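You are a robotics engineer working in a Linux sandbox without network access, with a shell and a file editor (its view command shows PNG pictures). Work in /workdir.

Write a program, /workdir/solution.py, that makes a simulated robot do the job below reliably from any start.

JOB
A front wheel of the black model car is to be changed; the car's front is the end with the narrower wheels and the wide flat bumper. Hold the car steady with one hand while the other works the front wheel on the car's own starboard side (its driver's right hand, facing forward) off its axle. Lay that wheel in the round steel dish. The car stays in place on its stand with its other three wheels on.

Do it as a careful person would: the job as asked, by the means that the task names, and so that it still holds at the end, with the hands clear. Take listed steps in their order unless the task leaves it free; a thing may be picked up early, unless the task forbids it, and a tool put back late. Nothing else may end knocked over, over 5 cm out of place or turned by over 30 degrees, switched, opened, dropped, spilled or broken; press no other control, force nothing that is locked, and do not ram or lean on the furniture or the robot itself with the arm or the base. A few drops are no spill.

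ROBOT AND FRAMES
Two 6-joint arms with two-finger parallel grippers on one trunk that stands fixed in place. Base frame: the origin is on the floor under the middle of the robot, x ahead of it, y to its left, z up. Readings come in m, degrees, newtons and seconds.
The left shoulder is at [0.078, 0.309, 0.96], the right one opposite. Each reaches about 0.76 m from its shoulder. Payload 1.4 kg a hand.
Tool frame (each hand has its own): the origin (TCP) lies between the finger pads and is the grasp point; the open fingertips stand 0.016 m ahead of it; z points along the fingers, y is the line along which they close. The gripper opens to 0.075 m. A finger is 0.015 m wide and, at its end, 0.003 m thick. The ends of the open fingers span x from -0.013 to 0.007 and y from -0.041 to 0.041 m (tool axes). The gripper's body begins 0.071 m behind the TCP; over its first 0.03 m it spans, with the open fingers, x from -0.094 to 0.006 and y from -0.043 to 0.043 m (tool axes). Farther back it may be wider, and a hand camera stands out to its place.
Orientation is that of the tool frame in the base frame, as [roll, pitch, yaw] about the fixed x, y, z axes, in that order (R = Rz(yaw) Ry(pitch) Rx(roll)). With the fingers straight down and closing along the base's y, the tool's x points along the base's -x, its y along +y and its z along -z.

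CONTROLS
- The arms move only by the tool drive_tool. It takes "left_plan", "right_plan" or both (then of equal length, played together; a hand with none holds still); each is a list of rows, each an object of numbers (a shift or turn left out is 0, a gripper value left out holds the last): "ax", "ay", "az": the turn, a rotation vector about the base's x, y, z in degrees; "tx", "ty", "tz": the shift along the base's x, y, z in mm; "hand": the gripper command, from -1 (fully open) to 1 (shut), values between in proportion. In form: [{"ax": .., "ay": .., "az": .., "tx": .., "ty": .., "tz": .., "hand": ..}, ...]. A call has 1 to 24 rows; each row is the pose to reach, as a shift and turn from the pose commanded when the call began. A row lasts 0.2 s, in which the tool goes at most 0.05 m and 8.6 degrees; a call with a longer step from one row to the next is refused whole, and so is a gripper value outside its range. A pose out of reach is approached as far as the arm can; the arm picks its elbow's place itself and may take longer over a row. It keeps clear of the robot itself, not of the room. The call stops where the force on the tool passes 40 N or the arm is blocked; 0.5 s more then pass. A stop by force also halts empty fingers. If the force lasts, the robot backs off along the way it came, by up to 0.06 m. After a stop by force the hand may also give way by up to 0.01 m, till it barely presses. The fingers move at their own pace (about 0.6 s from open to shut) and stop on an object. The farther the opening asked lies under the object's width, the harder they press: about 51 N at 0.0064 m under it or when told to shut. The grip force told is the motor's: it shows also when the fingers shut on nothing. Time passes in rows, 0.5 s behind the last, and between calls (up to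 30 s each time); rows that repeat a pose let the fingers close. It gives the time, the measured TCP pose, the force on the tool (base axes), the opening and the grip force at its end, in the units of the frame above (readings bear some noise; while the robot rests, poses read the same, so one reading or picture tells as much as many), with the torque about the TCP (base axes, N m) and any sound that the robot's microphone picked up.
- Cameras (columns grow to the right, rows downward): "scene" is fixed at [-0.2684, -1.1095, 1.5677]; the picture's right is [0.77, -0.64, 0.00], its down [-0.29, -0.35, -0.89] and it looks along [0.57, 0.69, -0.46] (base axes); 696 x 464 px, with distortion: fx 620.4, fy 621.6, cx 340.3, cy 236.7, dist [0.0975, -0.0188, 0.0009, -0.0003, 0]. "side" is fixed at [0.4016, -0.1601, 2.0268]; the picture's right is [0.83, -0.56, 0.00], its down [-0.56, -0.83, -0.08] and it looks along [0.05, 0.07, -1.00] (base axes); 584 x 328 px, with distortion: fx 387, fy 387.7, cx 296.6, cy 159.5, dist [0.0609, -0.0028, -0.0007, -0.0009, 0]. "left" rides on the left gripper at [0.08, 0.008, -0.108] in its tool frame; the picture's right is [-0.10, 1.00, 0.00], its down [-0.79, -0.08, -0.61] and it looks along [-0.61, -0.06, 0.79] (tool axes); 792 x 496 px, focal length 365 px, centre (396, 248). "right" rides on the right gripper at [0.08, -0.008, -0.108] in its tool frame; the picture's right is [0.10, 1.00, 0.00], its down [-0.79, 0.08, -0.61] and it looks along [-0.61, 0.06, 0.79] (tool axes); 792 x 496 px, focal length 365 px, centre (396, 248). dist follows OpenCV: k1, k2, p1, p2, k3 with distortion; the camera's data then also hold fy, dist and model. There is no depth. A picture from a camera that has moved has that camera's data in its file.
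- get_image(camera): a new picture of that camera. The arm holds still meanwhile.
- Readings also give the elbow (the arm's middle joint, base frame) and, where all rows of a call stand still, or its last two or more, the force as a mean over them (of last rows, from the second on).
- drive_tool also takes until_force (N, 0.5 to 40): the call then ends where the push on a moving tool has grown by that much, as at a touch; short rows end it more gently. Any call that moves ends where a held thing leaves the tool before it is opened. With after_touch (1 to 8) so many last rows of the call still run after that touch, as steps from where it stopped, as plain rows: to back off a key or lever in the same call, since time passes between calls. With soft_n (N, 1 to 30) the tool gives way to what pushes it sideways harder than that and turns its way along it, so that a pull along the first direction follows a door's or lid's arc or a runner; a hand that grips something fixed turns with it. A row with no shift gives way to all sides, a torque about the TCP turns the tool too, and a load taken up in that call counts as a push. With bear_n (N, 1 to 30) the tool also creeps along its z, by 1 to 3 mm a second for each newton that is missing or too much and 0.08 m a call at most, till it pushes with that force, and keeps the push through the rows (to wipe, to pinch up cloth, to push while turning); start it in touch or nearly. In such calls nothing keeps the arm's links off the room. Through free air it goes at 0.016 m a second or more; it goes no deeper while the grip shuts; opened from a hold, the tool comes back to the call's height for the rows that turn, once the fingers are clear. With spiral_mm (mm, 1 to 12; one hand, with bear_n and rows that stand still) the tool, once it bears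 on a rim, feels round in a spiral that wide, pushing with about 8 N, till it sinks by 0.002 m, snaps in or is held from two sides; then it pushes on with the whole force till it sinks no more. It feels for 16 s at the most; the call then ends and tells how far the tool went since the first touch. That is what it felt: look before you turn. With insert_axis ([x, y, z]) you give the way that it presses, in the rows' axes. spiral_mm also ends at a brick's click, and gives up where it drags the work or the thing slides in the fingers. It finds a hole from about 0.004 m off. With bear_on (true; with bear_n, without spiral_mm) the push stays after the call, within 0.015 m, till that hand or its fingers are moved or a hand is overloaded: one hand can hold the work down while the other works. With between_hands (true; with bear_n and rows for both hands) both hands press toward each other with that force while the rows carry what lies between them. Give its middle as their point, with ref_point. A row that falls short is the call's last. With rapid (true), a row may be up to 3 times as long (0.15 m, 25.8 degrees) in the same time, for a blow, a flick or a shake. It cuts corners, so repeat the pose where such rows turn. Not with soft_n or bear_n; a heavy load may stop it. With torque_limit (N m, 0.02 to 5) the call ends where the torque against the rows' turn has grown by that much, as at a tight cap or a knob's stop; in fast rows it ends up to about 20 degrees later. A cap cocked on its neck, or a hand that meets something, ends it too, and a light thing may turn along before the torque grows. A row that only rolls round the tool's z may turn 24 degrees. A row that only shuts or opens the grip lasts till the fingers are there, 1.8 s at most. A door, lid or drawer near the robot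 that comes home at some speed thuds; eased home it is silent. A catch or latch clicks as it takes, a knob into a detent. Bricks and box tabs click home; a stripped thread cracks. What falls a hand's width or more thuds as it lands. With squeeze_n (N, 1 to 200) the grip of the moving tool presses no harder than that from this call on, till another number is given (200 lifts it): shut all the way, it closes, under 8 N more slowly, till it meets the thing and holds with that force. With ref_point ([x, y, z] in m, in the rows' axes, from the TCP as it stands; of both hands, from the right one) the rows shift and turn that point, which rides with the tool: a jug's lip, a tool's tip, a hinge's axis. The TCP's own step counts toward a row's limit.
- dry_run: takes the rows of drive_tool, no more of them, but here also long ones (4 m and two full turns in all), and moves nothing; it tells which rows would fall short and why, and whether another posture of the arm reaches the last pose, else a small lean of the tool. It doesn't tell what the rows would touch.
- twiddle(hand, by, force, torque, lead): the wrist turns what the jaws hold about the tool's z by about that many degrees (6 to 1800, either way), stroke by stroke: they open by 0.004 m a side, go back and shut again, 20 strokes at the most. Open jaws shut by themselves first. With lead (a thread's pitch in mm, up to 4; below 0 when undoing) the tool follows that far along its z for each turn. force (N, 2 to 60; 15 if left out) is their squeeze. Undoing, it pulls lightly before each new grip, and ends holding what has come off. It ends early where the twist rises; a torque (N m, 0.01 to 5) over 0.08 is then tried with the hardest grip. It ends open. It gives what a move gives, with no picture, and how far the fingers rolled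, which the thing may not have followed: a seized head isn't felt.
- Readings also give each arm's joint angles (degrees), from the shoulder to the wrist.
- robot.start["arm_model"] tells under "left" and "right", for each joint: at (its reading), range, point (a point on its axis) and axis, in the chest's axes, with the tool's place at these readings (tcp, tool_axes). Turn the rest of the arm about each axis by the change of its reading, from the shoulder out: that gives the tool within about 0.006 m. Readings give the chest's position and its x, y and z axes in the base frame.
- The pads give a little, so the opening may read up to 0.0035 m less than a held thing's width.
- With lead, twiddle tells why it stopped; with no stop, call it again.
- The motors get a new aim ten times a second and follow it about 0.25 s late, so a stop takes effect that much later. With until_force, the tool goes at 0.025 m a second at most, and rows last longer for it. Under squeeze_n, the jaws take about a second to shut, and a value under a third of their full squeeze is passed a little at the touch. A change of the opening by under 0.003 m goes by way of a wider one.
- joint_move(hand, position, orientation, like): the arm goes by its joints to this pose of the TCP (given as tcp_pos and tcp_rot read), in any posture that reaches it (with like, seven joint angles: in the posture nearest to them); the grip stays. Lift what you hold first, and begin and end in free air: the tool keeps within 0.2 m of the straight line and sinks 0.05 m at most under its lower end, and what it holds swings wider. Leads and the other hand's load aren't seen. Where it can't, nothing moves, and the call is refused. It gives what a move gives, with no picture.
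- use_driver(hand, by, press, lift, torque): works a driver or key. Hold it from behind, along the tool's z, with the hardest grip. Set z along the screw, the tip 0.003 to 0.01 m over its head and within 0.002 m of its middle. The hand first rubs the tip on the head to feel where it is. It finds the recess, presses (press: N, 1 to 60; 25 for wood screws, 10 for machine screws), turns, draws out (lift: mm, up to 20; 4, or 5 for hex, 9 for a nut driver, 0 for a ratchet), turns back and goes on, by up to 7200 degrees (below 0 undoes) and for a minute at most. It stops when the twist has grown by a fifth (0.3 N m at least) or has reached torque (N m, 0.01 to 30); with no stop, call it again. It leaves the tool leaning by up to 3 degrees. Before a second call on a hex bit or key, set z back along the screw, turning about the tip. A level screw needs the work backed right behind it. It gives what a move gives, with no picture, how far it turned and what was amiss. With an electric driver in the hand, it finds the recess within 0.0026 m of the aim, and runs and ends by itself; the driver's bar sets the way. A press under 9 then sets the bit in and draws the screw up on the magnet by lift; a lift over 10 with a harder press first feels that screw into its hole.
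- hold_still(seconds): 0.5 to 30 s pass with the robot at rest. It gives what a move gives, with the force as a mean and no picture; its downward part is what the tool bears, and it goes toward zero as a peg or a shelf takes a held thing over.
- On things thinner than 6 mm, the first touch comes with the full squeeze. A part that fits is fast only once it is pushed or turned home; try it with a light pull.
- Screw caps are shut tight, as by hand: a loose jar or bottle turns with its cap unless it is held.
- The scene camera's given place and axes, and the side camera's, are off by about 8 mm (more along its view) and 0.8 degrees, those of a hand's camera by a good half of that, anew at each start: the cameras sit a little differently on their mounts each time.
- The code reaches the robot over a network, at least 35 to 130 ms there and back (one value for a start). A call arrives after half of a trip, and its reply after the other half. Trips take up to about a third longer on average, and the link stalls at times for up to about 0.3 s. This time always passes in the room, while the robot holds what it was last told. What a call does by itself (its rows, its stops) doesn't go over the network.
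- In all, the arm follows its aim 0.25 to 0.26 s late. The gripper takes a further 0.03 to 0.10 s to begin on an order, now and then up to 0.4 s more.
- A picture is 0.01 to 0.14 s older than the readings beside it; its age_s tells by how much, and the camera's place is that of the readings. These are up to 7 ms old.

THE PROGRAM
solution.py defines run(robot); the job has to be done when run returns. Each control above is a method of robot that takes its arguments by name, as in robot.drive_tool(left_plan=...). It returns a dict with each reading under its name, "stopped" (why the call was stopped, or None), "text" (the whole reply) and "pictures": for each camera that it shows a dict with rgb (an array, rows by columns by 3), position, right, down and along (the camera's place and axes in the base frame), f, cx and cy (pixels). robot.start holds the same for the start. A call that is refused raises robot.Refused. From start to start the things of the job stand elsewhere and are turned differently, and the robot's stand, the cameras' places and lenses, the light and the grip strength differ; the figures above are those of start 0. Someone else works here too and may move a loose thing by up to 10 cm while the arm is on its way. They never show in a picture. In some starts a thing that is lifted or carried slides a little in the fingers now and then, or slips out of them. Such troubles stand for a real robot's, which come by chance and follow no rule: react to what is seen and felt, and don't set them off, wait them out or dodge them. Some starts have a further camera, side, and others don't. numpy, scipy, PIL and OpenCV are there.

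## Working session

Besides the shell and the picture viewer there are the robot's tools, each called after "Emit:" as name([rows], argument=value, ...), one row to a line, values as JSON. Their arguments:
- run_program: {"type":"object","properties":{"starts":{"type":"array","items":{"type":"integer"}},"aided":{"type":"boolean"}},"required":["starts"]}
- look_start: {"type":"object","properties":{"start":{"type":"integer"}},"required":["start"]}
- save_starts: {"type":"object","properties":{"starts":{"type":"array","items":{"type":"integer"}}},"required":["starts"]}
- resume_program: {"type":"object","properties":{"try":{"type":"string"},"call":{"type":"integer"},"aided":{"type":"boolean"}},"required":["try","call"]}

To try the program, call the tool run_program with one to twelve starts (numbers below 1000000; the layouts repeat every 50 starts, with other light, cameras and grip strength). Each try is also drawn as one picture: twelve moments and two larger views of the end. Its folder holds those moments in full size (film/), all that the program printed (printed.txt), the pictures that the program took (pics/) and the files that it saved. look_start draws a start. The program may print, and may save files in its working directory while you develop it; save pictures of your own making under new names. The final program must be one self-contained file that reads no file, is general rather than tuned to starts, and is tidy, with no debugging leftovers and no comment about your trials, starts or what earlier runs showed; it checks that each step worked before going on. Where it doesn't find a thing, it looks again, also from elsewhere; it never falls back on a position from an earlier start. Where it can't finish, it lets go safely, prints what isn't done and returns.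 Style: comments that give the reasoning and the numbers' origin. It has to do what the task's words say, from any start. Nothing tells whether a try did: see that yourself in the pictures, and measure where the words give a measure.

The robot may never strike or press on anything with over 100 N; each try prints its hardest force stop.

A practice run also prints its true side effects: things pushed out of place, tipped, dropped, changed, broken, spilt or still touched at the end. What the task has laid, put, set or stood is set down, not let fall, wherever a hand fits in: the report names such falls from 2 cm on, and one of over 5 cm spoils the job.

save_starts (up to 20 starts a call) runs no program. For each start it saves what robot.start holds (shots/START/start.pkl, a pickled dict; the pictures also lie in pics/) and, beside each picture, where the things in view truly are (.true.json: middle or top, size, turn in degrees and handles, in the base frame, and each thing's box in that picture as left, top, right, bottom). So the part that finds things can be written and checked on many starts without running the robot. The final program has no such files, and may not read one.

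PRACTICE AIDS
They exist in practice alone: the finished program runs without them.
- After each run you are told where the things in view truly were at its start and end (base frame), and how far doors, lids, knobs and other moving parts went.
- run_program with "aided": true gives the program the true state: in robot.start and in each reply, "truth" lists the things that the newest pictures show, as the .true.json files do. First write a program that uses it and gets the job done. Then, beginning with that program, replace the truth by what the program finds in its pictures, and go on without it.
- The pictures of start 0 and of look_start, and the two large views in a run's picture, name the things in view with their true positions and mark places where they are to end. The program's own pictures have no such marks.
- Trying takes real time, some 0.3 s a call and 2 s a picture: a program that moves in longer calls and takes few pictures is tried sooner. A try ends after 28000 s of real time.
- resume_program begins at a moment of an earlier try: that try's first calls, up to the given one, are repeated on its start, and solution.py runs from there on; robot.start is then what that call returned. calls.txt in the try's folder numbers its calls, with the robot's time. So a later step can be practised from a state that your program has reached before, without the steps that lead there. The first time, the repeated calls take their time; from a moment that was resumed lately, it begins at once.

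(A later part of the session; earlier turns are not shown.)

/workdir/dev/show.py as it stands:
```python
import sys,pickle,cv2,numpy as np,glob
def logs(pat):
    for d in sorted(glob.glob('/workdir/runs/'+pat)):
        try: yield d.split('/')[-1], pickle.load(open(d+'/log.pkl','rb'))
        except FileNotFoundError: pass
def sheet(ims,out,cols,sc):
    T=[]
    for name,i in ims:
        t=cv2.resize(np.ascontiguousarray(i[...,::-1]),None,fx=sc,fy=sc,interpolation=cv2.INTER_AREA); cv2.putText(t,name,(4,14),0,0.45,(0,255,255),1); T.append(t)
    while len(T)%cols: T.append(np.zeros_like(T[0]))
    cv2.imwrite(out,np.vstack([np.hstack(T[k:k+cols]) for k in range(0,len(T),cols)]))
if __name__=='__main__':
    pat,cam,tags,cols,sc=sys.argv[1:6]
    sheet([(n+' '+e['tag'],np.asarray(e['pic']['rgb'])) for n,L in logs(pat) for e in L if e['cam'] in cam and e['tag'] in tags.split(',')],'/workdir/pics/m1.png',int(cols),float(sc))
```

Emit:
run_program(starts=[91,52,75,63,104,133], aided=true)

```text
start 91: the program ran to its end; ended at 127 s after 83 calls; force stops 0; side effects: none; picture: runs/019_start91/film.png
truly, at the start (base frame, m): model car middle [0.634, 0.019, 0.936], turned -90.0 degrees; right front axle middle [0.522, -0.098, 0.896], turned to -0.0 degrees (shut 0.0, open 360.0); steel parts dish middle [0.655, -0.466, 0.871], turned 108.0 degrees; front wheel middle [0.528, -0.097, 0.896], turned -86.0 degrees; right steering knuckle middle [0.534, -0.097, 0.896], turned to 0.0 degrees (shut -14.0, open 14.0); pliers middle [0.546, -0.227, 0.857], turned -153.0 degrees; rear wheel middle [0.512, 0.194, 0.901], turned -86.0 degrees; right rear battery strap middle [0.543, 0.083, 0.896], turned -90.0 degrees; pack A connector middle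 [0.543, 0.034, 0.907], turned to -0.0 degrees (shut 0.0, open 40.0); pliers handle middle [0.539, -0.258, 0.858], turned to 0.0 degrees (shut 0.0, open 32.0); right battery plug middle [0.544, 0.01, 0.907], turned 3.0 degrees; battery pack middle [0.538, 0.048, 0.9], turned -87.0 degrees; red battery lead middle [0.544, -0.021, 0.908]; right front battery strap middle [0.549, -0.01, 0.895], turned -90.0 degrees; right body post middle [0.585, -0.145, 0.909], turned to -0.0 degrees (shut -90.0, open 90.0); black battery lead middle [0.55, -0.021, 0.909]
truly, at the end (base frame, m): model car middle [0.635, 0.019, 0.936], turned -90.0 degrees; steel parts dish middle [0.655, -0.466, 0.871], turned 108.0 degrees; front wheel middle [0.528, -0.098, 0.896], turned -77.0 degrees; red battery lead middle [0.544, -0.021, 0.907]; body clip middle [0.581, -0.146, 0.914], turned -65.0 degrees; black battery lead middle [0.55, -0.021, 0.909]; right body post middle [0.586, -0.145, 0.909], turned to -0.0 degrees (shut -90.0, open 90.0); right front battery strap middle [0.549, -0.01, 0.895], turned -90.0 degrees; right battery plug middle [0.544, 0.01, 0.907], turned 4.0 degrees; pack A connector middle [0.543, 0.034, 0.907], turned to -0.0 degrees (shut 0.0, open 40.0); pliers middle [0.546, -0.227, 0.857], turned -153.0 degrees; battery pack middle [0.538, 0.048, 0.9], turned -86.0 degrees; pliers handle middle [0.539, -0.258, 0.858], turned to 0.0 degrees (shut 0.0, open 32.0); right rear battery strap middle [0.543, 0.083, 0.896], turned -90.0 degrees; cooling fan middle [0.622, 0.036, 0.916], turned to 0.0 degrees (shut 0.0, open 360.0); body clip middle [0.674, -0.137, 0.914], turned -144.0 degrees
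truly, parts that move: right front axle turns from 0 (shut) to 360 (open) degrees: -0 at the start, -0.1 to 1.3 on the way, 1.3 at the end; right steering knuckle turns from -14 (shut) to 14 (open) degrees: 0 at the start, 0 to 9.1 on the way, 9.1 at the end; pack A connector turns from 0 (shut) to 40 (open) degrees: -0 at the start, -0 to -0 on the way, -0 at the end; pliers handle turns from 0 (shut) to 32 (open) degrees: 0 at the start, 0 to 0 on the way, 0 at the end; right body post turns from -90 (shut) to 90 (open) degrees: -0 at the start, -0 to -0 on the way, -0 at the end; spur gear turns from 0 (shut) to 360 (open) degrees: 0 at the start, -1.6 to 0 on the way, -1.6 at the end; pinion gear turns from 0 (shut) to 360 (open) degrees: -0 at the start, -0 to 7.6 on the way, 7.6 at the end; right rear axle turns from 0 (shut) to 360 (open) degrees: -0 at the start, -0 to 0.8 on the way, 0.8 at the end
!! 48.4 left press_deck/press [] stopped in row 6 (left hand): the arm was blocked (hand on something outside); the commanded pose is now the measured one None
!! 51.3 left press_deck/press/press [] stopped in row 9 (left hand): the arm was blocked (hand on something outside); the commanded pose is now the measured one None
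!! 54.3 left press_deck/press/press/press [] stopped in row 9 (left hand): the arm was blocked (hand on something outside); the commanded pose is now the measured one None
Setback: the left arm was stopped: stopped in row 9 (left hand): the arm was blocked (hand on something outside); the commanded pose is now the measured one
!! 108.0 left press_deck/press [] stopped in row 6 (left hand): the arm was blocked (hand on something outside); the commanded pose is now the measured one None
!! 110.9 left press_deck/press/press [] stopped in row 9 (left hand): the arm was blocked (hand on something outside); the commanded pose is now the measured one None
!! 113.6 left press_deck/press/press/press [] stopped in row 8 (left hand): the arm was blocked (hand on something outside); the commanded pose is now the measured one None
Setback: the left arm was stopped: stopped in row 8 (left hand): the arm was blocked (hand on something outside); the commanded pose is now the measured one

start 52: the program ran to its end; ended at 112 s after 76 calls; force stops 0; side effects: none; picture: runs/019_start52/film.png
truly, at the start (base frame, m): model car middle [0.534, 0.019, 0.936], turned -90.0 degrees; right front axle middle [0.422, -0.097, 0.896], turned to -0.0 degrees (shut 0.0, open 360.0); steel parts dish middle [0.513, -0.467, 0.871], turned -146.0 degrees; front wheel middle [0.428, -0.097, 0.896], turned -86.0 degrees; body clip middle [0.481, -0.146, 0.914], turned -65.0 degrees; pliers middle [0.446, -0.227, 0.857], turned -153.0 degrees; right body post middle [0.485, -0.145, 0.909], turned to -0.0 degrees (shut -90.0, open 90.0); red battery lead middle [0.444, -0.021, 0.908]; pliers handle middle [0.439, -0.258, 0.858], turned to 0.0 degrees (shut 0.0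, open 32.0); right front battery strap middle [0.449, -0.01, 0.895], turned -90.0 degrees; pack A connector middle [0.443, 0.034, 0.907], turned to -0.0 degrees (shut 0.0, open 40.0); battery pack middle [0.438, 0.048, 0.9], turned -87.0 degrees; body clip middle [0.574, -0.137, 0.914], turned -144.0 degrees; left body post middle [0.576, -0.141, 0.909], turned to -0.0 degrees (shut -90.0, open 90.0); right rear battery strap middle [0.443, 0.083, 0.896], turned -90.0 degrees; rear wheel middle [0.412, 0.194, 0.901], turned -86.0 degrees
truly, at the end (base frame, m): model car middle [0.536, 0.019, 0.936], turned -90.0 degrees; right front axle middle [0.424, -0.099, 0.896], turned to 0.4 degrees (shut 0.0, open 360.0); steel parts dish middle [0.513, -0.467, 0.871], turned -146.0 degrees; right rear axle middle [0.409, 0.192, 0.901], turned to 0.4 degrees (shut 0.0, open 360.0); rear wheel middle [0.412, 0.192, 0.901], turned -86.0 degrees; spur gear middle [0.468, 0.15, 0.906], turned to -0.7 degrees (shut 0.0, open 360.0); pinion gear middle [0.474, 0.117, 0.91], turned to 2.1 degrees (shut 0.0, open 360.0); right rear battery strap middle [0.444, 0.081, 0.896], turned -90.0 degrees; pack A connector middle [0.444, 0.033, 0.907], turned to -0.0 degrees (shut 0.0, open 40.0); front wheel middle [0.512, -0.469, 0.881], turned 19.0 degrees; battery pack middle [0.439, 0.047, 0.9], turned -86.0 degrees; pliers handle middle [0.439, -0.258, 0.858], turned to 0.0 degrees (shut 0.0, open 32.0); right battery plug middle [0.446, 0.008, 0.907], turned 4.0 degrees; pliers middle [0.446, -0.227, 0.857], turned -153.0 degrees; cooling fan middle [0.523, 0.035, 0.916], turned to 0.0 degrees (shut 0.0, open 360.0); right front battery strap middle [0.45, -0.011, 0.895], turned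 -90.0 degrees
truly, parts that move: right front axle turns from 0 (shut) to 360 (open) degrees: -0 at the start, -0 to 0.4 on the way, 0.4 at the end; right body post turns from -90 (shut) to 90 (open) degrees: -0 at the start, -0 to -0 on the way, 0 at the end; pliers handle turns from 0 (shut) to 32 (open) degrees: 0 at the start, 0 to 0 on the way, 0 at the end; pack A connector turns from 0 (shut) to 40 (open) degrees: -0 at the start, -0 to -0 on the way, -0 at the end; left body post turns from -90 (shut) to 90 (open) degrees: -0 at the start, -0 to -0 on the way, 0 at the end; spur gear turns from 0 (shut) to 360 (open) degrees: 0 at the start, -0.7 to 0 on the way, -0.7 at the end; pinion gear turns from 0 (shut) to 360 (open) degrees: -0 at the start, -0 to 2.1 on the way, 2.1 at the end; cooling fan turns from 0 (shut) to 360 (open) degrees: 0 at the start, 0 to 0 on the way, 0 at the end
Done

start 75: the program ran to its end; ended at 95 s after 68 calls; force stops 0; side effects: none; picture: runs/019_start75/film.png
truly, at the start (base frame, m): model car middle [0.534, 0.119, 0.936], turned -90.0 degrees; steel parts dish middle [0.474, -0.369, 0.871], turned 14.0 degrees; front wheel middle [0.428, 0.003, 0.896], turned -86.0 degrees; pliers middle [0.446, -0.127, 0.857], turned -153.0 degrees; body clip middle [0.481, -0.046, 0.914], turned -65.0 degrees; pliers handle middle [0.439, -0.158, 0.858], turned to 0.0 degrees (shut 0.0, open 32.0); right body post middle [0.485, -0.045, 0.909], turned to -0.0 degrees (shut -90.0, open 90.0); red battery lead middle [0.444, 0.079, 0.908]; right rear axle middle [0.408, 0.294, 0.901], turned to -0.0 degrees (shut 0.0, open 360.0); black battery lead middle [0.45, 0.079, 0.909]; rear wheel middle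 [0.412, 0.294, 0.901], turned -86.0 degrees; right front battery strap middle [0.449, 0.09, 0.895], turned -90.0 degrees; right battery plug middle [0.444, 0.11, 0.907], turned 3.0 degrees; car power switch middle [0.49, 0.087, 0.915], slid to 0.0 (shut 0.0, open 0.004); pack A connector middle [0.443, 0.134, 0.907], turned to -0.0 degrees (shut 0.0, open 40.0); battery pack middle [0.438, 0.148, 0.9], turned -87.0 degrees
truly, at the end (base frame, m): model car middle [0.536, 0.119, 0.936], turned -90.0 degrees; right front axle middle [0.424, 0.001, 0.896], turned to -0.5 degrees (shut 0.0, open 360.0); steel parts dish middle [0.474, -0.369, 0.871], turned 14.0 degrees; pack A connector middle [0.444, 0.133, 0.907], turned to -0.0 degrees (shut 0.0, open 40.0); right rear battery strap middle [0.444, 0.181, 0.896], turned -90.0 degrees; right battery plug middle [0.446, 0.108, 0.907], turned 4.0 degrees; red battery lead middle [0.446, 0.077, 0.907]; black battery lead middle [0.452, 0.077, 0.909]; battery pack middle [0.439, 0.147, 0.9], turned -86.0 degrees; right front battery strap middle [0.45, 0.088, 0.895], turned -90.0 degrees; pinion gear middle [0.474, 0.217, 0.91], turned to -2.9 degrees (shut 0.0, open 360.0); rear wheel middle [0.412, 0.292, 0.901], turned -86.0 degrees; spur gear middle [0.468, 0.25, 0.906], turned to 1.0 degrees (shut 0.0, open 360.0); front wheel middle [0.473, -0.371, 0.881], turned 24.0 degrees; cooling fan middle [0.523, 0.135, 0.916], turned to 0.0 degrees (shut 0.0, open 360.0); right steering knuckle middle [0.436, 0.002, 0.896], turned to -0.4 degrees (shut -14.0, open 14.0)
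truly, parts that move: pliers handle turns from 0 (shut) to 32 (open) degrees: 0 at the start, 0 to 0 on the way, 0 at the end; right body post turns from -90 (shut) to 90 (open) degrees: -0 at the start, -0 to -0 on the way, -0 at the end; right rear axle turns from 0 (shut) to 360 (open) degrees: -0 at the start, -0 to -0 on the way, -0 at the end; car power switch slides from 0 (shut) to 4 (open) mm: 0 at the start, 0 to 0 on the way, 0 at the end; pack A connector turns from 0 (shut) to 40 (open) degrees: -0 at the start, -0 to -0 on the way, -0 at the end; pinion gear turns from 0 (shut) to 360 (open) degrees: -0 at the start, -2.9 to -0 on the way, -2.9 at the end; spur gear turns from 0 (shut) to 360 (open) degrees: 0 at the start, 0 to 1 on the way, 1 at the end; right front axle turns from 0 (shut) to 360 (open) degrees: -0 at the start, -0.5 to -0 on the way, -0.5 at the end
Done

start 63: the program ran to its end; ended at 94 s after 68 calls; force stops 0; side effects: none; picture: runs/019_start63/film.png
truly, at the start (base frame, m): model car middle [0.584, 0.119, 0.936], turned -90.0 degrees; right front axle middle [0.472, 0.003, 0.896], turned to -0.0 degrees (shut 0.0, open 360.0); steel parts dish middle [0.697, -0.356, 0.871], turned 75.0 degrees; right rear battery strap middle [0.493, 0.183, 0.896], turned -90.0 degrees; pack A connector middle [0.493, 0.134, 0.907], turned to -0.0 degrees (shut 0.0, open 40.0); rear wheel middle [0.462, 0.294, 0.901], turned -86.0 degrees; right battery plug middle [0.494, 0.11, 0.907], turned 4.0 degrees; battery pack middle [0.488, 0.148, 0.9], turned -86.0 degrees; right front battery strap middle [0.499, 0.09, 0.895], turned -90.0 degrees; pinion gear middle [0.523, 0.218, 0.91], turned to -0.0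 degrees (shut 0.0, open 360.0); spur gear middle [0.518, 0.251, 0.906], turned to 0.0 degrees (shut 0.0, open 360.0); front wheel middle [0.478, 0.003, 0.896], turned -86.0 degrees; pliers middle [0.496, -0.127, 0.857], turned -153.0 degrees; right steering knuckle middle [0.484, 0.003, 0.896], turned to 0.0 degrees (shut -14.0, open 14.0); pliers handle middle [0.489, -0.158, 0.858], turned to 0.0 degrees (shut 0.0, open 32.0); body clip middle [0.531, -0.046, 0.914], turned -65.0 degrees
truly, at the end (base frame, m): model car middle [0.585, 0.119, 0.936], turned -90.0 degrees; right front axle middle [0.473, 0.002, 0.896], turned to -0.5 degrees (shut 0.0, open 360.0); steel parts dish middle [0.697, -0.355, 0.871], turned 76.0 degrees; pack A connector middle [0.493, 0.134, 0.907], turned to -0.0 degrees (shut 0.0, open 40.0); right rear battery strap middle [0.493, 0.182, 0.896], turned -90.0 degrees; right battery plug middle [0.495, 0.109, 0.907], turned 4.0 degrees; red battery lead middle [0.495, 0.078, 0.907]; battery pack middle [0.489, 0.147, 0.9], turned -86.0 degrees; right rear axle middle [0.459, 0.293, 0.901], turned to -0.5 degrees (shut 0.0, open 360.0); black battery lead middle [0.501, 0.078, 0.909]; rear wheel middle [0.462, 0.293, 0.901], turned -86.0 degrees; right front battery strap middle [0.5, 0.089, 0.895], turned -90.0 degrees; pinion gear middle [0.524, 0.217, 0.91], turned to -2.8 degrees (shut 0.0, open 360.0); spur gear middle [0.518, 0.251, 0.906], turned to 1.0 degrees (shut 0.0, open 360.0); right steering knuckle middle [0.485, 0.003, 0.896], turned to -0.3 degrees (shut -14.0, open 14.0); cooling fan middle [0.573, 0.135, 0.916], turned to 0.0 degrees (shut 0.0, open 360.0)
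truly, parts that move: right front axle turns from 0 (shut) to 360 (open) degrees: -0 at the start, -0.5 to 0.1 on the way, -0.5 at the end; pack A connector turns from 0 (shut) to 40 (open) degrees: -0 at the start, -0 to -0 on the way, -0 at the end; pinion gear turns from 0 (shut) to 360 (open) degrees: -0 at the start, -2.8 to -0 on the way, -2.8 at the end; spur gear turns from 0 (shut) to 360 (open) degrees: 0 at the start, 0 to 1 on the way, 1 at the end; right steering knuckle turns from -14 (shut) to 14 (open) degrees: 0 at the start, -0.3 to 0 on the way, -0.3 at the end; pliers handle turns from 0 (shut) to 32 (open) degrees: 0 at the start, 0 to 0 on the way, 0 at the end; cooling fan turns from 0 (shut) to 360 (open) degrees: 0 at the start, 0 to 0 on the way, 0 at the end; right body post turns from -90 (shut) to 90 (open) degrees: -0 at the start, -0 to -0 on the way, 0 at the end
Done

start 104: the program ran to its end; ended at 100 s after 71 calls; force stops 0; side effects: none; picture: runs/019_start104/film.png
truly, at the start (base frame, m): model car middle [0.634, 0.069, 0.936], turned -90.0 degrees; right front axle middle [0.522, -0.048, 0.896], turned to -0.0 degrees (shut 0.0, open 360.0); steel parts dish middle [0.66, -0.378, 0.871], turned 14.0 degrees; rear wheel middle [0.512, 0.244, 0.901], turned -86.0 degrees; front wheel middle [0.528, -0.047, 0.896], turned -86.0 degrees; right rear battery strap middle [0.543, 0.133, 0.896], turned -90.0 degrees; pliers middle [0.546, -0.177, 0.857], turned -153.0 degrees; pack A connector middle [0.543, 0.084, 0.907], turned to -0.0 degrees (shut 0.0, open 40.0); battery pack middle [0.538, 0.098, 0.9], turned -87.0 degrees; right battery plug middle [0.544, 0.06, 0.907], turned 3.0 degrees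; pliers handle middle [0.539, -0.208, 0.858], turned to 0.0 degrees (shut 0.0, open 32.0); body clip middle [0.581, -0.096, 0.914], turned -65.0 degrees; red battery lead middle [0.544, 0.029, 0.908]; pinion gear middle [0.573, 0.168, 0.91], turned to -0.0 degrees (shut 0.0, open 360.0); spur gear middle [0.568, 0.201, 0.906], turned to 0.0 degrees (shut 0.0, open 360.0); right front battery strap middle [0.549, 0.04, 0.895], turned -90.0 degrees
truly, at the end (base frame, m): model car middle [0.635, 0.069, 0.936], turned -90.0 degrees; right front axle middle [0.523, -0.048, 0.896], turned to 0.5 degrees (shut 0.0, open 360.0); steel parts dish middle [0.66, -0.377, 0.871], turned 15.0 degrees; right rear axle middle [0.508, 0.243, 0.901], turned to 0.5 degrees (shut 0.0, open 360.0); rear wheel middle [0.512, 0.243, 0.901], turned -86.0 degrees; right rear battery strap middle [0.543, 0.132, 0.896], turned -90.0 degrees; pack A connector middle [0.543, 0.084, 0.907], turned to -0.0 degrees (shut 0.0, open 40.0); right battery plug middle [0.545, 0.059, 0.907], turned 4.0 degrees; pinion gear middle [0.574, 0.167, 0.91], turned to 3.0 degrees (shut 0.0, open 360.0); battery pack middle [0.538, 0.097, 0.9], turned -86.0 degrees; spur gear middle [0.568, 0.201, 0.906], turned to -1.0 degrees (shut 0.0, open 360.0); red battery lead middle [0.545, 0.028, 0.908]; right front battery strap middle [0.549, 0.039, 0.895], turned -90.0 degrees; black battery lead middle [0.551, 0.028, 0.909]; cooling fan middle [0.622, 0.085, 0.916], turned to 0.0 degrees (shut 0.0, open 360.0); right steering knuckle middle [0.535, -0.048, 0.896], turned to -0.5 degrees (shut -14.0, open 14.0)
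truly, parts that move: right front axle turns from 0 (shut) to 360 (open) degrees: -0 at the start, -0 to 1 on the way, 0.5 at the end; pack A connector turns from 0 (shut) to 40 (open) degrees: -0 at the start, -0 to -0 on the way, -0 at the end; pliers handle turns from 0 (shut) to 32 (open) degrees: 0 at the start, 0 to 0 on the way, 0 at the end; pinion gear turns from 0 (shut) to 360 (open) degrees: -0 at the start, -0 to 3 on the way, 3 at the end; spur gear turns from 0 (shut) to 360 (open) degrees: 0 at the start, -1 to 0 on the way, -1 at the end; right body post turns from -90 (shut) to 90 (open) degrees: -0 at the start, -0 to -0 on the way, 0 at the end; right steering knuckle turns from -14 (shut) to 14 (open) degrees: 0 at the start, -0.5 to 0 on the way, -0.5 at the end; right rear axle turns from 0 (shut) to 360 (open) degrees: -0 at the start, -0 to 0.5 on the way, 0.5 at the end
!! 50.3 left press_deck/press ['row 5 (row 5: the arm would meet the other arm; short by 0.008 m and 1.0 degrees)'] None None
Done

start 133: the program ran to its end; ended at 103 s after 70 calls; force stops 0; side effects: none; picture: runs/019_start133/film.png
truly, at the start (base frame, m): model car middle [0.634, 0.119, 0.936], turned -90.0 degrees; right front axle middle [0.522, 0.002, 0.896], turned to -0.0 degrees (shut 0.0, open 360.0); steel parts dish middle [0.623, -0.402, 0.871], turned 21.0 degrees; front wheel middle [0.528, 0.003, 0.896], turned -86.0 degrees; right steering knuckle middle [0.534, 0.003, 0.896], turned to 0.0 degrees (shut -14.0, open 14.0); pliers middle [0.546, -0.127, 0.857], turned -153.0 degrees; right battery plug middle [0.544, 0.11, 0.907], turned 3.0 degrees; red battery lead middle [0.544, 0.079, 0.908]; pack A connector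 middle [0.543, 0.134, 0.907], turned to -0.0 degrees (shut 0.0, open 40.0); black battery lead middle [0.55, 0.079, 0.909]; right front battery strap middle [0.549, 0.09, 0.895], turned -90.0 degrees; pliers handle middle [0.539, -0.158, 0.858], turned to 0.0 degrees (shut 0.0, open 32.0); battery pack middle [0.538, 0.148, 0.9], turned -87.0 degrees; right rear battery strap middle [0.543, 0.183, 0.896], turned -90.0 degrees; right body post middle [0.585, -0.045, 0.909], turned to -0.0 degrees (shut -90.0, open 90.0); rear wheel middle [0.512, 0.294, 0.901], turned -86.0 degrees
truly, at the end (base frame, m): model car middle [0.636, 0.119, 0.936], turned -89.0 degrees; right front axle middle [0.525, 0.001, 0.896], turned to -0.3 degrees (shut 0.0, open 360.0); steel parts dish middle [0.623, -0.402, 0.871], turned 21.0 degrees; right rear axle middle [0.508, 0.292, 0.901], turned to -0.3 degrees (shut 0.0, open 360.0); rear wheel middle [0.512, 0.292, 0.901], turned -86.0 degrees; right rear battery strap middle [0.544, 0.181, 0.896], turned -89.0 degrees; spur gear middle [0.568, 0.25, 0.906], turned to 0.6 degrees (shut 0.0, open 360.0); pinion gear middle [0.574, 0.217, 0.91], turned to -1.8 degrees (shut 0.0, open 360.0); pack A connector middle [0.544, 0.133, 0.907], turned to -0.0 degrees (shut 0.0, open 40.0); battery pack middle [0.539, 0.146, 0.9], turned -86.0 degrees; right battery plug middle [0.546, 0.108, 0.907], turned 4.0 degrees; red battery lead middle [0.546, 0.077, 0.907]; right front battery strap middle [0.55, 0.088, 0.895], turned -89.0 degrees; black battery lead middle [0.552, 0.077, 0.909]; front wheel middle [0.622, -0.404, 0.881], turned 50.0 degrees; cooling fan middle [0.623, 0.135, 0.916], turned to 0.0 degrees (shut 0.0, open 360.0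)
truly, parts that move: right front axle turns from 0 (shut) to 360 (open) degrees: -0 at the start, -0.3 to -0 on the way, -0.3 at the end; right steering knuckle turns from -14 (shut) to 14 (open) degrees: 0 at the start, 0 to 0.2 on the way, -0 at the end; pack A connector turns from 0 (shut) to 40 (open) degrees: -0 at the start, -0 to -0 on the way, -0 at the end; pliers handle turns from 0 (shut) to 32 (open) degrees: 0 at the start, 0 to 0 on the way, 0 at the end; right body post turns from -90 (shut) to 90 (open) degrees: -0 at the start, -0 to -0 on the way, 0 at the end; pinion gear turns from 0 (shut) to 360 (open) degrees: -0 at the start, -1.8 to -0 on the way, -1.8 at the end; spur gear turns from 0 (shut) to 360 (open) degrees: 0 at the start, 0 to 0.6 on the way, 0.6 at the end; right rear axle turns from 0 (shut) to 360 (open) degrees: -0 at the start, -0.3 to -0 on the way, -0.3 at the end
Done
```

```bash
cd /workdir; grep -v find_car runs/019_start91/notes.txt | sed -n '/touch_deck\/grip/,/^57/p' | cut -c1-200 | head -42; grep -h "press\|pull" runs/019_start{52,75,63,104,133}/notes.txt | cut -c1-170; python dev/see.py 3 1 '019_start91:touch_deck,press_deck'
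```

```text
28.4 l touch_deck/grip d[0, 0, 0] -> [0.3313, 0.1627, 1.1105] F[0.9, -0.2, 1.0] w0.0000 q[29, -2, 0, 77, 78, 98, 15] 
31.8 l touch_deck/travel d[239, -168, -110] -> [0.5657, -0.0044, 1.0021] F[-11.0, 7.1, -4.4] w0.0000 q[35, 38, 0, 61, 35, 91, -53] 
    #7 touch_deck NOSE [ 0.5312 -0.0991  0.8881] 0.56 d[ -9. -16.  12.] r[-0.3  4.4  5.6]
34.1 l touch_deck/travel d[35, -44, -52] -> [0.6028, -0.044, 0.9506] F[-8.7, 8.4, -2.1] w0.0000 q[36, 55, 0, 44, 35, 91, -52] 
    #8 touch_deck NOSE [ 0.5316 -0.1044  0.8896] 0.62 d[ 0. -5.  1.] r[-0.4  4.2  5.7]
36.8 l touch_deck/travel d[13, -19, -27] -> [0.6168, -0.0638, 0.9255] F[-9.8, 7.9, -2.7] w0.0000 q[36, 61, 0, 40, 31, 91, -52] 
38.4 l touch_deck/travel d[-1, 1, -19] -> [0.6188, -0.0667, 0.9159] F[-6.9, 6.1, 0.1] w0.0000 q[37, 62, 0, 40, 30, 92, -52] 
40.0 l touch_deck/press_deck/press d[-21, 12, -50] -> [0.621, -0.0689, 0.9145] F[3.1, -1.0, 5.5] w0.0000 q[37, 63, 0, 38, 30, 92, -52] 
    #9 touch_deck/press_deck CHASSIS [ 0.5346 -0.1102  0.8879] 0.44 d[ 3. -6. -2.] r[-0.1  4.6  7.7]
41.8 r grip_wheel/settle/travel d[20, 1, 1] -> [0.4962, -0.1022, 0.8945] F[-5.2, -3.0, 2.5] w0.0751 q[27, 23, 0, 140, -60, 106, 28] 
    #10 grip_wheel WHEEL [ 0.5355 -0.0992  0.8943] 0.60 d[-1. -0.  1.] r[0.8 1.  4.6]
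43.1 r grip_wheel/settle/travel d[14, 1, 0] -> [0.5104, -0.1015, 0.8944] F[-6.0, -2.2, 2.6] w0.0751 q[26, 25, 0, 136, -58, 105, 28] 
    #11 grip_wheel WHEEL [ 0.536  -0.0991  0.8946] 0.62 d[1. 0. 0.] r[-0.1  0.6  5.2]
44.4 r grip_wheel/settle/travel d[15, 1, 0] -> [0.5253, -0.0994, 0.8942] F[-3.8, -1.0, 1.4] w0.0751 q[26, 27, 0, 133, -56, 104, 28] 
    #12 grip_wheel WHEEL [ 0.536  -0.0988  0.8949] 0.58 d[0. 0. 0.] r[0.3 0.6 5.2]
46.0 r grip_wheel/grip d[0, 0, 0] -> [0.5255, -0.0998, 0.8938] F[-4.2, -1.5, 0.1] w0.0688 q[26, 27, 0, 133, -56, 104, 28] 
48.4 l press_deck/press d[-9, 27, -56] -> [0.6443, -0.0675, 0.9184] F[4.8, -2.9, 0.7] w0.0000 q[36, 65, 0, 37, 24, 94, -53] 
!! [] stopped in row 6 (left hand): the arm was blocked (hand on something outside); the commanded pose is now the measured one
51.3 l press_deck/press/press d[-26, 31, -96] -> [0.656, -0.0623, 0.9183] F[5.1, -4.1, 0.6] w0.0000 q[35, 67, 0, 35, 23, 94, -54] 
!! [] stopped in row 9 (left hand): the arm was blocked (hand on something outside); the commanded pose is now the measured one
54.3 l press_deck/press/press/press d[-24, 27, -90] -> [0.6593, -0.0618, 0.9176] F[5.3, -3.7, -0.1] w0.0000 q[35, 67, 0, 34, 22, 94, -54] 
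!! [] stopped in row 9 (left hand): the arm was blocked (hand on something outside); the commanded pose is now the measured one
55.7 r withdraw/grip d[0, 0, 0] -> [0.5251, -0.0989, 0.8941] F[0.0, -0.2, -0.1] w0.0751 q[26, 27, 0, 133, -56, 104, 28] 
57.0 r withdraw/back_out/travel d[-58, -6, -1] -> [0.4685, -0.1053, 0.8885] F[3.4, 0.9, -1.4] w0.0751 q[29, 20, 0, 146, -62, 108, 28] 
86.6 l touch_deck/grip d[0, 0, 0] -> [0.3318, 0.1597, 1.1144] F[0.7, -2.4, 0.4] w0.0000 q[30, 0, 0, 74, 80, 98, 16] 
89.9 l touch_deck/travel d[240, -165, -115] -> [0.5637, -0.001, 1.0033] F[-9.9, 7.0, -3.2] w0.0000 q[34, 37, 0, 62, 34, 90, -53] 
    #18 touch_deck NOSE [ 0.53   -0.0962  0.8909] 0.54 d[-12. -14.  14.] r[-1.5  4.3  6. ]
92.1 l touch_deck/travel d[35, -43, -51] -> [0.6013, -0.0425, 0.9529] F[-11.5, 8.4, -2.8] w0.0000 q[36, 53, 0, 47, 33, 91, -53] 
    #19 touch_deck NOSE [ 0.531  -0.1037  0.8904] 0.57 d[ 1. -7. -1.] r[0.3 3.8 7. ]
94.7 l touch_deck/travel d[13, -18, -27] -> [0.616, -0.0615, 0.9304] F[-7.0, 5.9, -0.7] w0.0000 q[36, 60, 0, 40, 32, 91, -52] 
96.4 l touch_deck/travel d[-2, 1, -22] -> [0.6194, -0.064, 0.9165] F[2.2, -1.6, 1.6] w0.0000 q[36, 62, 0, 40, 30, 92, -52] 
98.0 l touch_deck/press_deck/press d[-21, 12, -50] -> [0.62, -0.065, 0.9143] F[2.0, -1.5, 7.3] w0.0000 q[37, 62, 0, 39, 30, 92, -52] 
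    #20 touch_deck/press_deck CHASSIS [ 0.5326 -0.1042  0.8901] 0.47 d[ 2. -1. -0.] r[0.8 5.  6.8]
99.9 r grip_wheel/settle/travel d[21, 1, 1] -> [0.4962, -0.1032, 0.8927] F[-4.5, -2.8, 3.7] w0.0751 q[27, 23, 0, 140, -59, 106, 29] 
    #21 grip_wheel WHEEL [ 0.5364 -0.0999  0.8941] 0.59 d[-1.  0.  1.] r[0.1 1.8 7.3]
101.1 r grip_wheel/settle/travel d[15, 1, 1] -> [0.511, -0.1034, 0.8932] F[-3.8, -2.4, -2.8] w0.0751 q[26, 25, 0, 136, -58, 105, 28] 
101.9 r grip_wheel/settle/nudge d[0, 1, 1] -> [0.512, -0.1022, 0.8943] F[-2.6, -1.7, -1.1] w0.0751 q[26, 25, 0, 136, -58, 105, 28] 
    #22 grip_wheel WHEEL [ 0.5361 -0.0994  0.8948] 0.59 d[-0.  1.  1.] r[2.7 0.6 7. ]
103.2 r grip_wheel/settle/travel d[13, 2, 0] -> [0.5256, -0.1008, 0.8967] F[-3.1, -1.3, 2.0] w0.0751 q[26, 27, 0, 133, -56, 105, 28] 
104.0 r grip_wheel/settle/nudge d[0, 0, -1] -> [0.5254, -0.1011, 0.8948] F[-3.3, -1.0, 2.2] w0.0751 q[26, 27, 0, 133, -56, 105, 28] 
    #23 grip_wheel WHEEL [ 0.5365 -0.0999  0.8942] 0.58 d[ 0. -1. -1.] r[ 0.7 -1.9  5.7]
105.6 r grip_wheel/grip d[0, 0, 0] -> [0.5253, -0.1007, 0.8948] F[-3.2, -0.7, 1.4] w0.0693 q[26, 27, 0, 133, -56, 105, 28] 
43.6 l touch_deck/press_deck/press d[-16, 10, -33] -> [0.5246, -0.0641, 0.9228] F[3.4, -2.9, 10.3] w0.0000 q[42, 56, 0, 40, 53, 91, -51] 
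    #9 touch_deck/press_deck CHASSIS [ 0.4286 -0.0879  0.904 ] 0.44 d[-3.  7. 11.] r[-0.9  4.8  1.9]
57.3 l press_deck/press d[11, 14, -42] -> [0.5262, -0.063, 0.9209] F[-4.7, -0.2, 18.0] w0.0000 q[42, 56, 0, 40, 53, 92, -51] 
    #13 press_deck CHASSIS [ 0.43   -0.0873  0.9037] 0.45 d[ 1.  1. -0.] r[-1.2  5.4  2.1]
59.0 r pull_wheel/nudge d[-5, 0, 0] -> [0.4241, -0.0981, 0.8993] F[5.5, 1.1, -0.7] w0.0686 q[37, 13, 0, 153, -63, 117, 31] 
59.8 r pull_wheel/nudge d[-5, 0, 0] -> [0.4239, -0.0981, 0.8995] F[11.9, 3.4, -0.9] w0.0686 q[37, 13, 0, 153, -63, 117, 31] 
60.8 r pull_wheel/nudge d[-5, 0, 0] -> [0.413, -0.0992, 0.8964] F[2.0, 0.5, 1.9] w0.0686 q[38, 12, 0, 155, -63, 118, 31] pop
64.3 l withdraw/back_out/press d[5, -24, 75] -> [0.5266, -0.0639, 0.9244] F[0.3, -1.0, 1.7] w0.0000 q[42, 55, 0, 42, 51, 91, -51] 
39.5 l touch_deck/press_deck/press d[-14, 6, -26] -> [0.5222, 0.0257, 0.9297] F[-0.6, 0.6, 9.3] w0.0000 q[35, 46, 0, 54, 55, 93, -48] 
    #9 touch_deck/press_deck CHASSIS [ 0.4312 -0.0069  0.8906] 0.54 d[-1. -3. -5.] r[-1.8 -2.1  2.5]
49.1 l press_deck/press d[15, 0, -32] -> [0.5245, 0.0273, 0.9277] F[-11.1, 6.3, 15.6] w0.0000 q[35, 47, 0, 54, 55, 93, -48] 
    #13 press_deck CHASSIS [ 0.4337 -0.0061  0.8883] 0.54 d[ 3.  1. -2.] r[-2.  -2.4  2.8]
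50.7 r pull_wheel/nudge d[-5, 0, 0] -> [0.4145, 0.0074, 0.9142] F[2.3, 0.4, 0.6] w0.0684 q[52, 20, 0, 136, -48, 133, 37] 
51.5 r pull_wheel/nudge d[-5, 0, 0] -> [0.414, 0.0077, 0.9144] F[8.0, 3.3, -0.6] w0.0684 q[52, 19, 0, 136, -48, 133, 37] 
52.3 r pull_wheel/nudge d[-5, 0, 0] -> [0.4055, 0.0072, 0.9131] F[3.3, 2.0, 0.0] w0.0684 q[54, 19, 0, 137, -48, 134, 37] pop
55.5 l withdraw/back_out/press d[-1, -6, 59] -> [0.525, 0.0266, 0.931] F[-1.2, 0.7, 3.7] w0.0000 q[35, 46, 0, 54, 54, 93, -48] 
38.5 l touch_deck/press_deck/press d[-18, 8, -34] -> [0.5718, 0.0269, 0.9316] F[-2.4, 1.6, 6.3] w0.0000 q[32, 50, 0, 50, 48, 90, -52] 
    #9 touch_deck/press_deck CHASSIS [ 0.4809 -0.0063  0.8948] 0.50 d[-2. -1. -4.] r[-3.  -1.2  0.8]
47.0 l press_deck/press d[5, 4, -40] -> [0.5729, 0.0272, 0.9287] F[-7.1, 1.3, 16.1] w0.0000 q[32, 50, 0, 51, 47, 90, -52] 
    #13 press_deck CHASSIS [ 0.4805 -0.0035  0.8945] 0.50 d[-0.  3. -0.] r[-2.7 -0.7  0.3]
48.5 r pull_wheel/nudge d[-5, 0, 0] -> [0.4626, 0.0088, 0.9175] F[2.7, 2.3, -0.3] w0.0690 q[47, 25, 0, 126, -45, 130, 36] 
49.2 r pull_wheel/nudge d[-5, 0, 0] -> [0.4622, 0.009, 0.9178] F[8.7, 5.1, 0.3] w0.0690 q[48, 25, 0, 127, -45, 130, 36] 
49.9 r pull_wheel/nudge d[-5, 0, 0] -> [0.4537, 0.0074, 0.9159] F[4.1, 3.0, 0.3] w0.0690 q[48, 24, 0, 128, -45, 131, 36] pop
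53.3 l withdraw/back_out/press d[13, -12, 74] -> [0.5732, 0.0268, 0.9336] F[-9.9, 5.8, -2.7] w0.0000 q[32, 49, 0, 50, 47, 91, -52] 
40.2 l touch_deck/press_deck/press d[-21, 10, -45] -> [0.6208, -0.0159, 0.9192] F[-7.4, 5.0, 5.0] w0.0000 q[33, 59, 0, 41, 37, 91, -53] 
    #9 touch_deck/press_deck CHASSIS [ 0.5349 -0.0593  0.8856] 0.40 d[  3. -11.  -5.] r[-0.1  2.   5.5]
50.3 l press_deck/press d[-10, 18, -56] -> [0.6225, -0.0134, 0.917] F[-8.8, 3.5, 14.1] w0.0000 q[32, 60, 0, 40, 38, 91, -53] 
    #13 press_deck CHASSIS [ 0.5348 -0.0531  0.8861] 0.40 d[-0.  6.  0.] r[0.7 2.7 5.4]
52.0 r pull_wheel/nudge d[-5, 0, 0] -> [0.5147, -0.0431, 0.91] F[3.0, 2.2, -0.4] w0.0687 q[35, 27, 0, 126, -49, 116, 31] 
52.8 r pull_wheel/nudge d[-5, 0, 0] -> [0.5141, -0.0424, 0.9101] F[9.1, 5.7, -0.5] w0.0687 q[36, 27, 0, 127, -49, 117, 31] 
53.5 r pull_wheel/nudge d[-5, 0, 0] -> [0.5068, -0.0438, 0.9082] F[5.3, 2.2, 0.6] w0.0687 q[36, 26, 0, 128, -50, 117, 31] pop
57.6 l withdraw/back_out/press d[30, -28, 101] -> [0.6261, -0.0158, 0.9214] F[-2.4, 1.2, 0.1] w0.0000 q[33, 60, 0, 40, 37, 91, -53] 
41.5 l touch_deck/press_deck/press d[-20, 8, -40] -> [0.6244, 0.037, 0.9184] F[4.1, -3.2, 8.0] w0.0000 q[28, 59, 0, 39, 45, 91, -52] 
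    #9 touch_deck/press_deck CHASSIS [0.5369 0.0017 0.8793] 0.41 d[  2.  -2. -10.] r[0.2 1.  3.3]
49.3 l press_deck/press d[-4, 8, -49] -> [0.6249, 0.0378, 0.916] F[-10.9, 3.6, 15.9] w0.0000 q[28, 58, 0, 40, 44, 91, -52] 
    #13 press_deck CHASSIS [0.5383 0.0011 0.8768] 0.40 d[ 1. -1. -3.] r[0.1 0.8 3.5]
51.0 r pull_wheel/nudge d[-5, 0, 0] -> [0.5205, 0.0041, 0.9058] F[7.9, 4.7, -0.2] w0.0687 q[40, 32, 0, 118, -45, 121, 32] 
51.8 r pull_wheel/nudge d[-5, 0, 0] -> [0.5177, 0.0037, 0.9047] F[1.3, -0.1, 0.4] w0.0687 q[41, 32, 0, 118, -46, 122, 32] pop
55.7 l withdraw/back_out/press d[25, -16, 89] -> [0.6279, 0.0364, 0.919] F[-6.3, 4.2, -1.1] w0.0000 q[28, 58, 0, 41, 42, 91, -52] 
```

View /workdir/pics/m1.png

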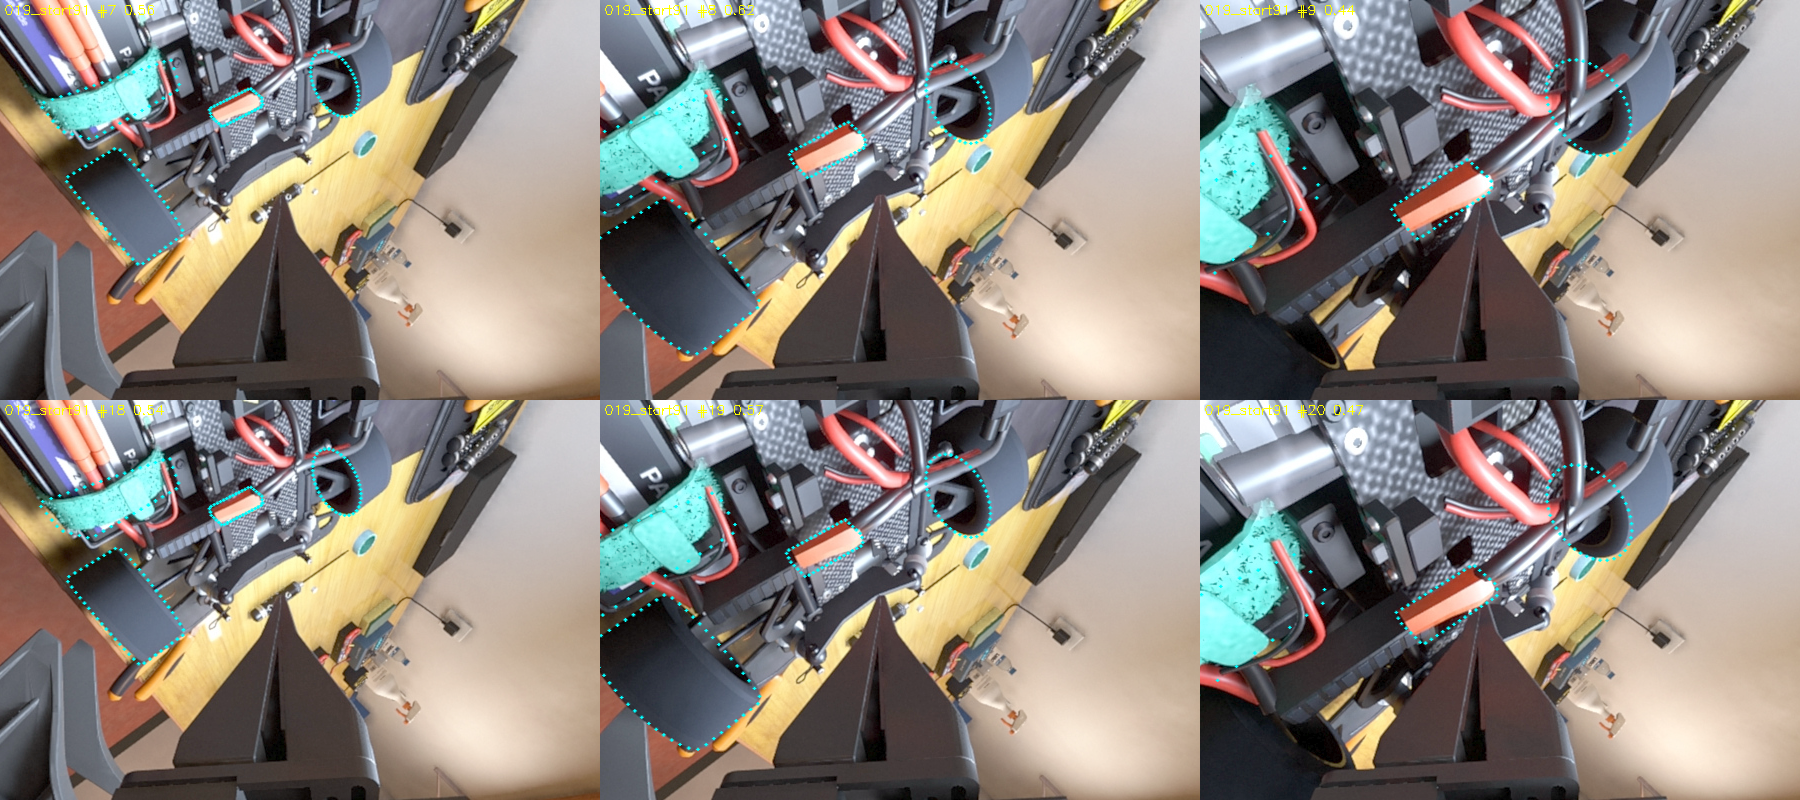

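```bash
cd /workdir; for d in runs/013_start41 runs/014_start41 runs/016_start41 runs/017_start41; do echo "== $d"; grep -n -i "lean" $d/solution.py | cut -c1-200 | tail -4; grep -i -A12 "lean" $d/printed.txt | cut -c1-190 | head -16; done
```

```text
== runs/013_start41
70:    def lean(self, q, force):
196:                new = L.lean(q, RC @ [0.25, -0.15, -1] * N); ok = L.shift(new - now, 0.012); now = new; rep(f'N{N} {np.linalg.norm(new[:3]):.3f} {np.linalg.norm(new[3:]):.0f}')
199:            down = L.lean(q, -UP * 4); L.shift(down, 0.01); rep('lean'); c0 = g.T['model car']['centre'][0]
== runs/014_start41
70:    def lean(self, q, force):
193:            new = L.lean(q, RC @ [0.25, -0.15, -1] * N); ok = L.shift(new - now, 0.012); now = new
== runs/016_start41
== runs/017_start41
```

```bash
cd /workdir; for d in runs/013_start41 runs/014_start41 runs/016_start41 runs/017_start41; do echo "== $d";  cut -c1-200 $d/printed.txt | grep -v "^ *$" | grep -i "N[0-9]\|pull\|press\|touch\|pop" | head -16; done; grep -n "give\|press(" runs/017_start41/solution.py | cut -c1-200
```

```text
== runs/013_start41
touch [93.5 24.1  9.2] [-8.5  4.9 -0.4] [0. 0.] -90.0
N6 0.058 9 [96.8 21.5  6.9] [-2.7  2.4  6.8] [0. 0.] -90.0
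N8 0.077 12 [102.1  17.8  12.8] [ 0.6 -1.5  0.4] [0. 0.] -90.0
== runs/014_start41
N5 0.047 7 [90. 23.  5.] [-11.   7.   4.]
N7 0.066 10 [90. 22.  5.] [0. 0. 8.]
N9 0.084 13 [89. 22.  4.] [-8.  5.  9.]
N11 0.102 15 [94. 20. 11.] [ 3. -3.  1.]
N5 0.037 6 [ 28.  67. 120.] [-2.  2.  0.]
N7 0.051 9 [ 23.  69. 103.] [-1.  0.  1.]
N9 0.066 11 [18. 73. 86.] [ 3. -4.  0.]
N11 0.080 14 [14. 74. 75.] [-1. -0. -0.]
N13 0.094 16 [10. 77. 62.] [-3.  4. -1.]
N15 0.107 19 [-1. 83. 33.] [-4.  3. -2.]
N17 0.121 21 [-2. 85. 35.] [-6.  4. -1.]
N5 0.029 4 [38. 71. 26.] [-30.  21.   5.]
N7 0.041 6 [38. 76. 18.] [-32.  24.  -4.]
== runs/016_start41
!! 46.2 [] None pop
== runs/017_start41
77:    def give(self, q, force):
142:        q = L.posture(spot, RL, TIP); F = RC @ [0.5, -0.15, -1]; N = min(15, 6.7 / np.abs(L.give(q, F)).max())
143:        lrow = row(L, *L.fk(q + L.give(q, F * N))); out = []
```

```bash
cd /workdir; cut -c1-230 runs/013_start25/printed.txt | tail -22; echo; cut -c1-330 runs/017_start41/printed.txt | tail -12; echo; for s in 41 47 0; do cut -c1-330 runs/016_start$s/printed.txt | grep -i "pull\|lean\|hold"; done; grep -n "give\|F = " runs/016_start41/solution.py | cut -c1-200
```

```text
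touch [81.3 17.9 20.8] [ 1.5 -2.1  9.5] [0. 0.] -90.0
lean [80.9 17.7 19.7] [-3.1 -0.5 12.1] [1. 0.] -90.0
slide [81.  17.6 19.6] [-7.1  3.4  9.4] [1. 0.] -90.0
slide [81.9 17.7 19.3] [-9.2  3.   9.8] [1. 0.] -90.0
slide [82.6 17.9 19.1] [-11.2   3.2  10.3] [1. 0.] -90.0
slide [84.  17.9 19.1] [-11.2   3.   10.2] [2. 0.] -89.0
slide [87.5 17.5 19.1] [-11.1   3.   11. ] [3. 0.] -89.0
slide [97.7 16.  19.2] [-8.1  1.  11.6] [9. 1.] -86.0
touch [102.3  35.   20.7] [ 0.4 -1.6  8.3] [9. 1.] -86.0
lean [101.7  35.2  19.5] [-3.3  1.3  9.8] [9. 1.] -86.0
slide [102.3  35.5  19.3] [-8.2  3.5  9. ] [9. 1.] -86.0
slide [102.6  35.5  19. ] [-9.1  2.5 11.2] [9. 1.] -86.0
slide [103.4  36.   18.9] [-9.6  3.  10.7] [10.  1.] -86.0
slide [104.1  35.9  18.8] [-12.1   2.2  11.2] [10.  1.] -85.0
slide [104.8  36.1  18.6] [-12.1   3.6  12.2] [10.  1.] -85.0
slide [107.7  35.7  18.4] [-11.9   2.4  12.1] [10.  1.] -85.0
slide [111.2  35.1  18.5] [-11.6   2.6  11.2] [11.  1.] -85.0
slide [116.   34.1  18.7] [-12.1   2.1  11.1] [11.  1.] -85.0
slide [122.7  33.   18.5] [-12.3   2.2  11.6] [11.  1.] -85.0
slide [128.9  32.2  18.9] [-15.6   3.1   8.4] [12.  1.] -85.0

[(82, 14), (76, 0), (76, 10), (76, 20), (76, 30), (70, 10), (70, 20), (70, 30)]
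0.09 0 35 [ 36.  59.  41.  31.  90. -35.] 15 [None, 20, 48, None, None, 36, None, None]
0.09 0 45 [ 36.  59.  41.  32.  90. -45.] 15 [None, 0, 40, None, None, 28, 48, None]
0.09 0 55 [ 37.  59.  41.  34.  90. -55.] 15 [44, -12, 24, 48, None, 20, 40, None]
0.09 0 62 [ 37.  59.  41.  34.  91. -62.] 15 [40, -16, 20, 40, None, 16, 36, None]
0.09 0 75 [ 37.  59.  41.  36.  91. -75.] 15 [20, -24, 0, 32, 40, -8, 28, 40]
0.1 0 45 [ 36.  60.  41.  30.  90. -46.] 15 [None, 8, 48, None, None, 36, None, None]
0.1 0 55 [ 36.  60.  41.  31.  90. -56.] 15 [None, -4, 40, None, None, 32, 48, None]
0.09 -10 45 [ 35.  59.  41.  34.  86. -54.] 15 [None, 24, 48, None, None, 40, None, None]
0.09 -10 55 [ 36.  59.  41.  35.  86. -64.] 15 [None, 16, 44, None, None, 36, None, None]
every row is in reach

77:    def give(self, q, force):
213:    q0 = L.joints; q1 = q0 + L.give(q0, -UP * 4); L.shift(L.between(q0, q1), 0.008)
215:    F = RC @ [0.5, -0.15, -1]
216:    N = min(15, 6.7 / np.abs(L.give(q, F)).max())
221:    q2 = q + L.give(q, F * N); L.shift(L.between(q1, q2), 0.015)
```

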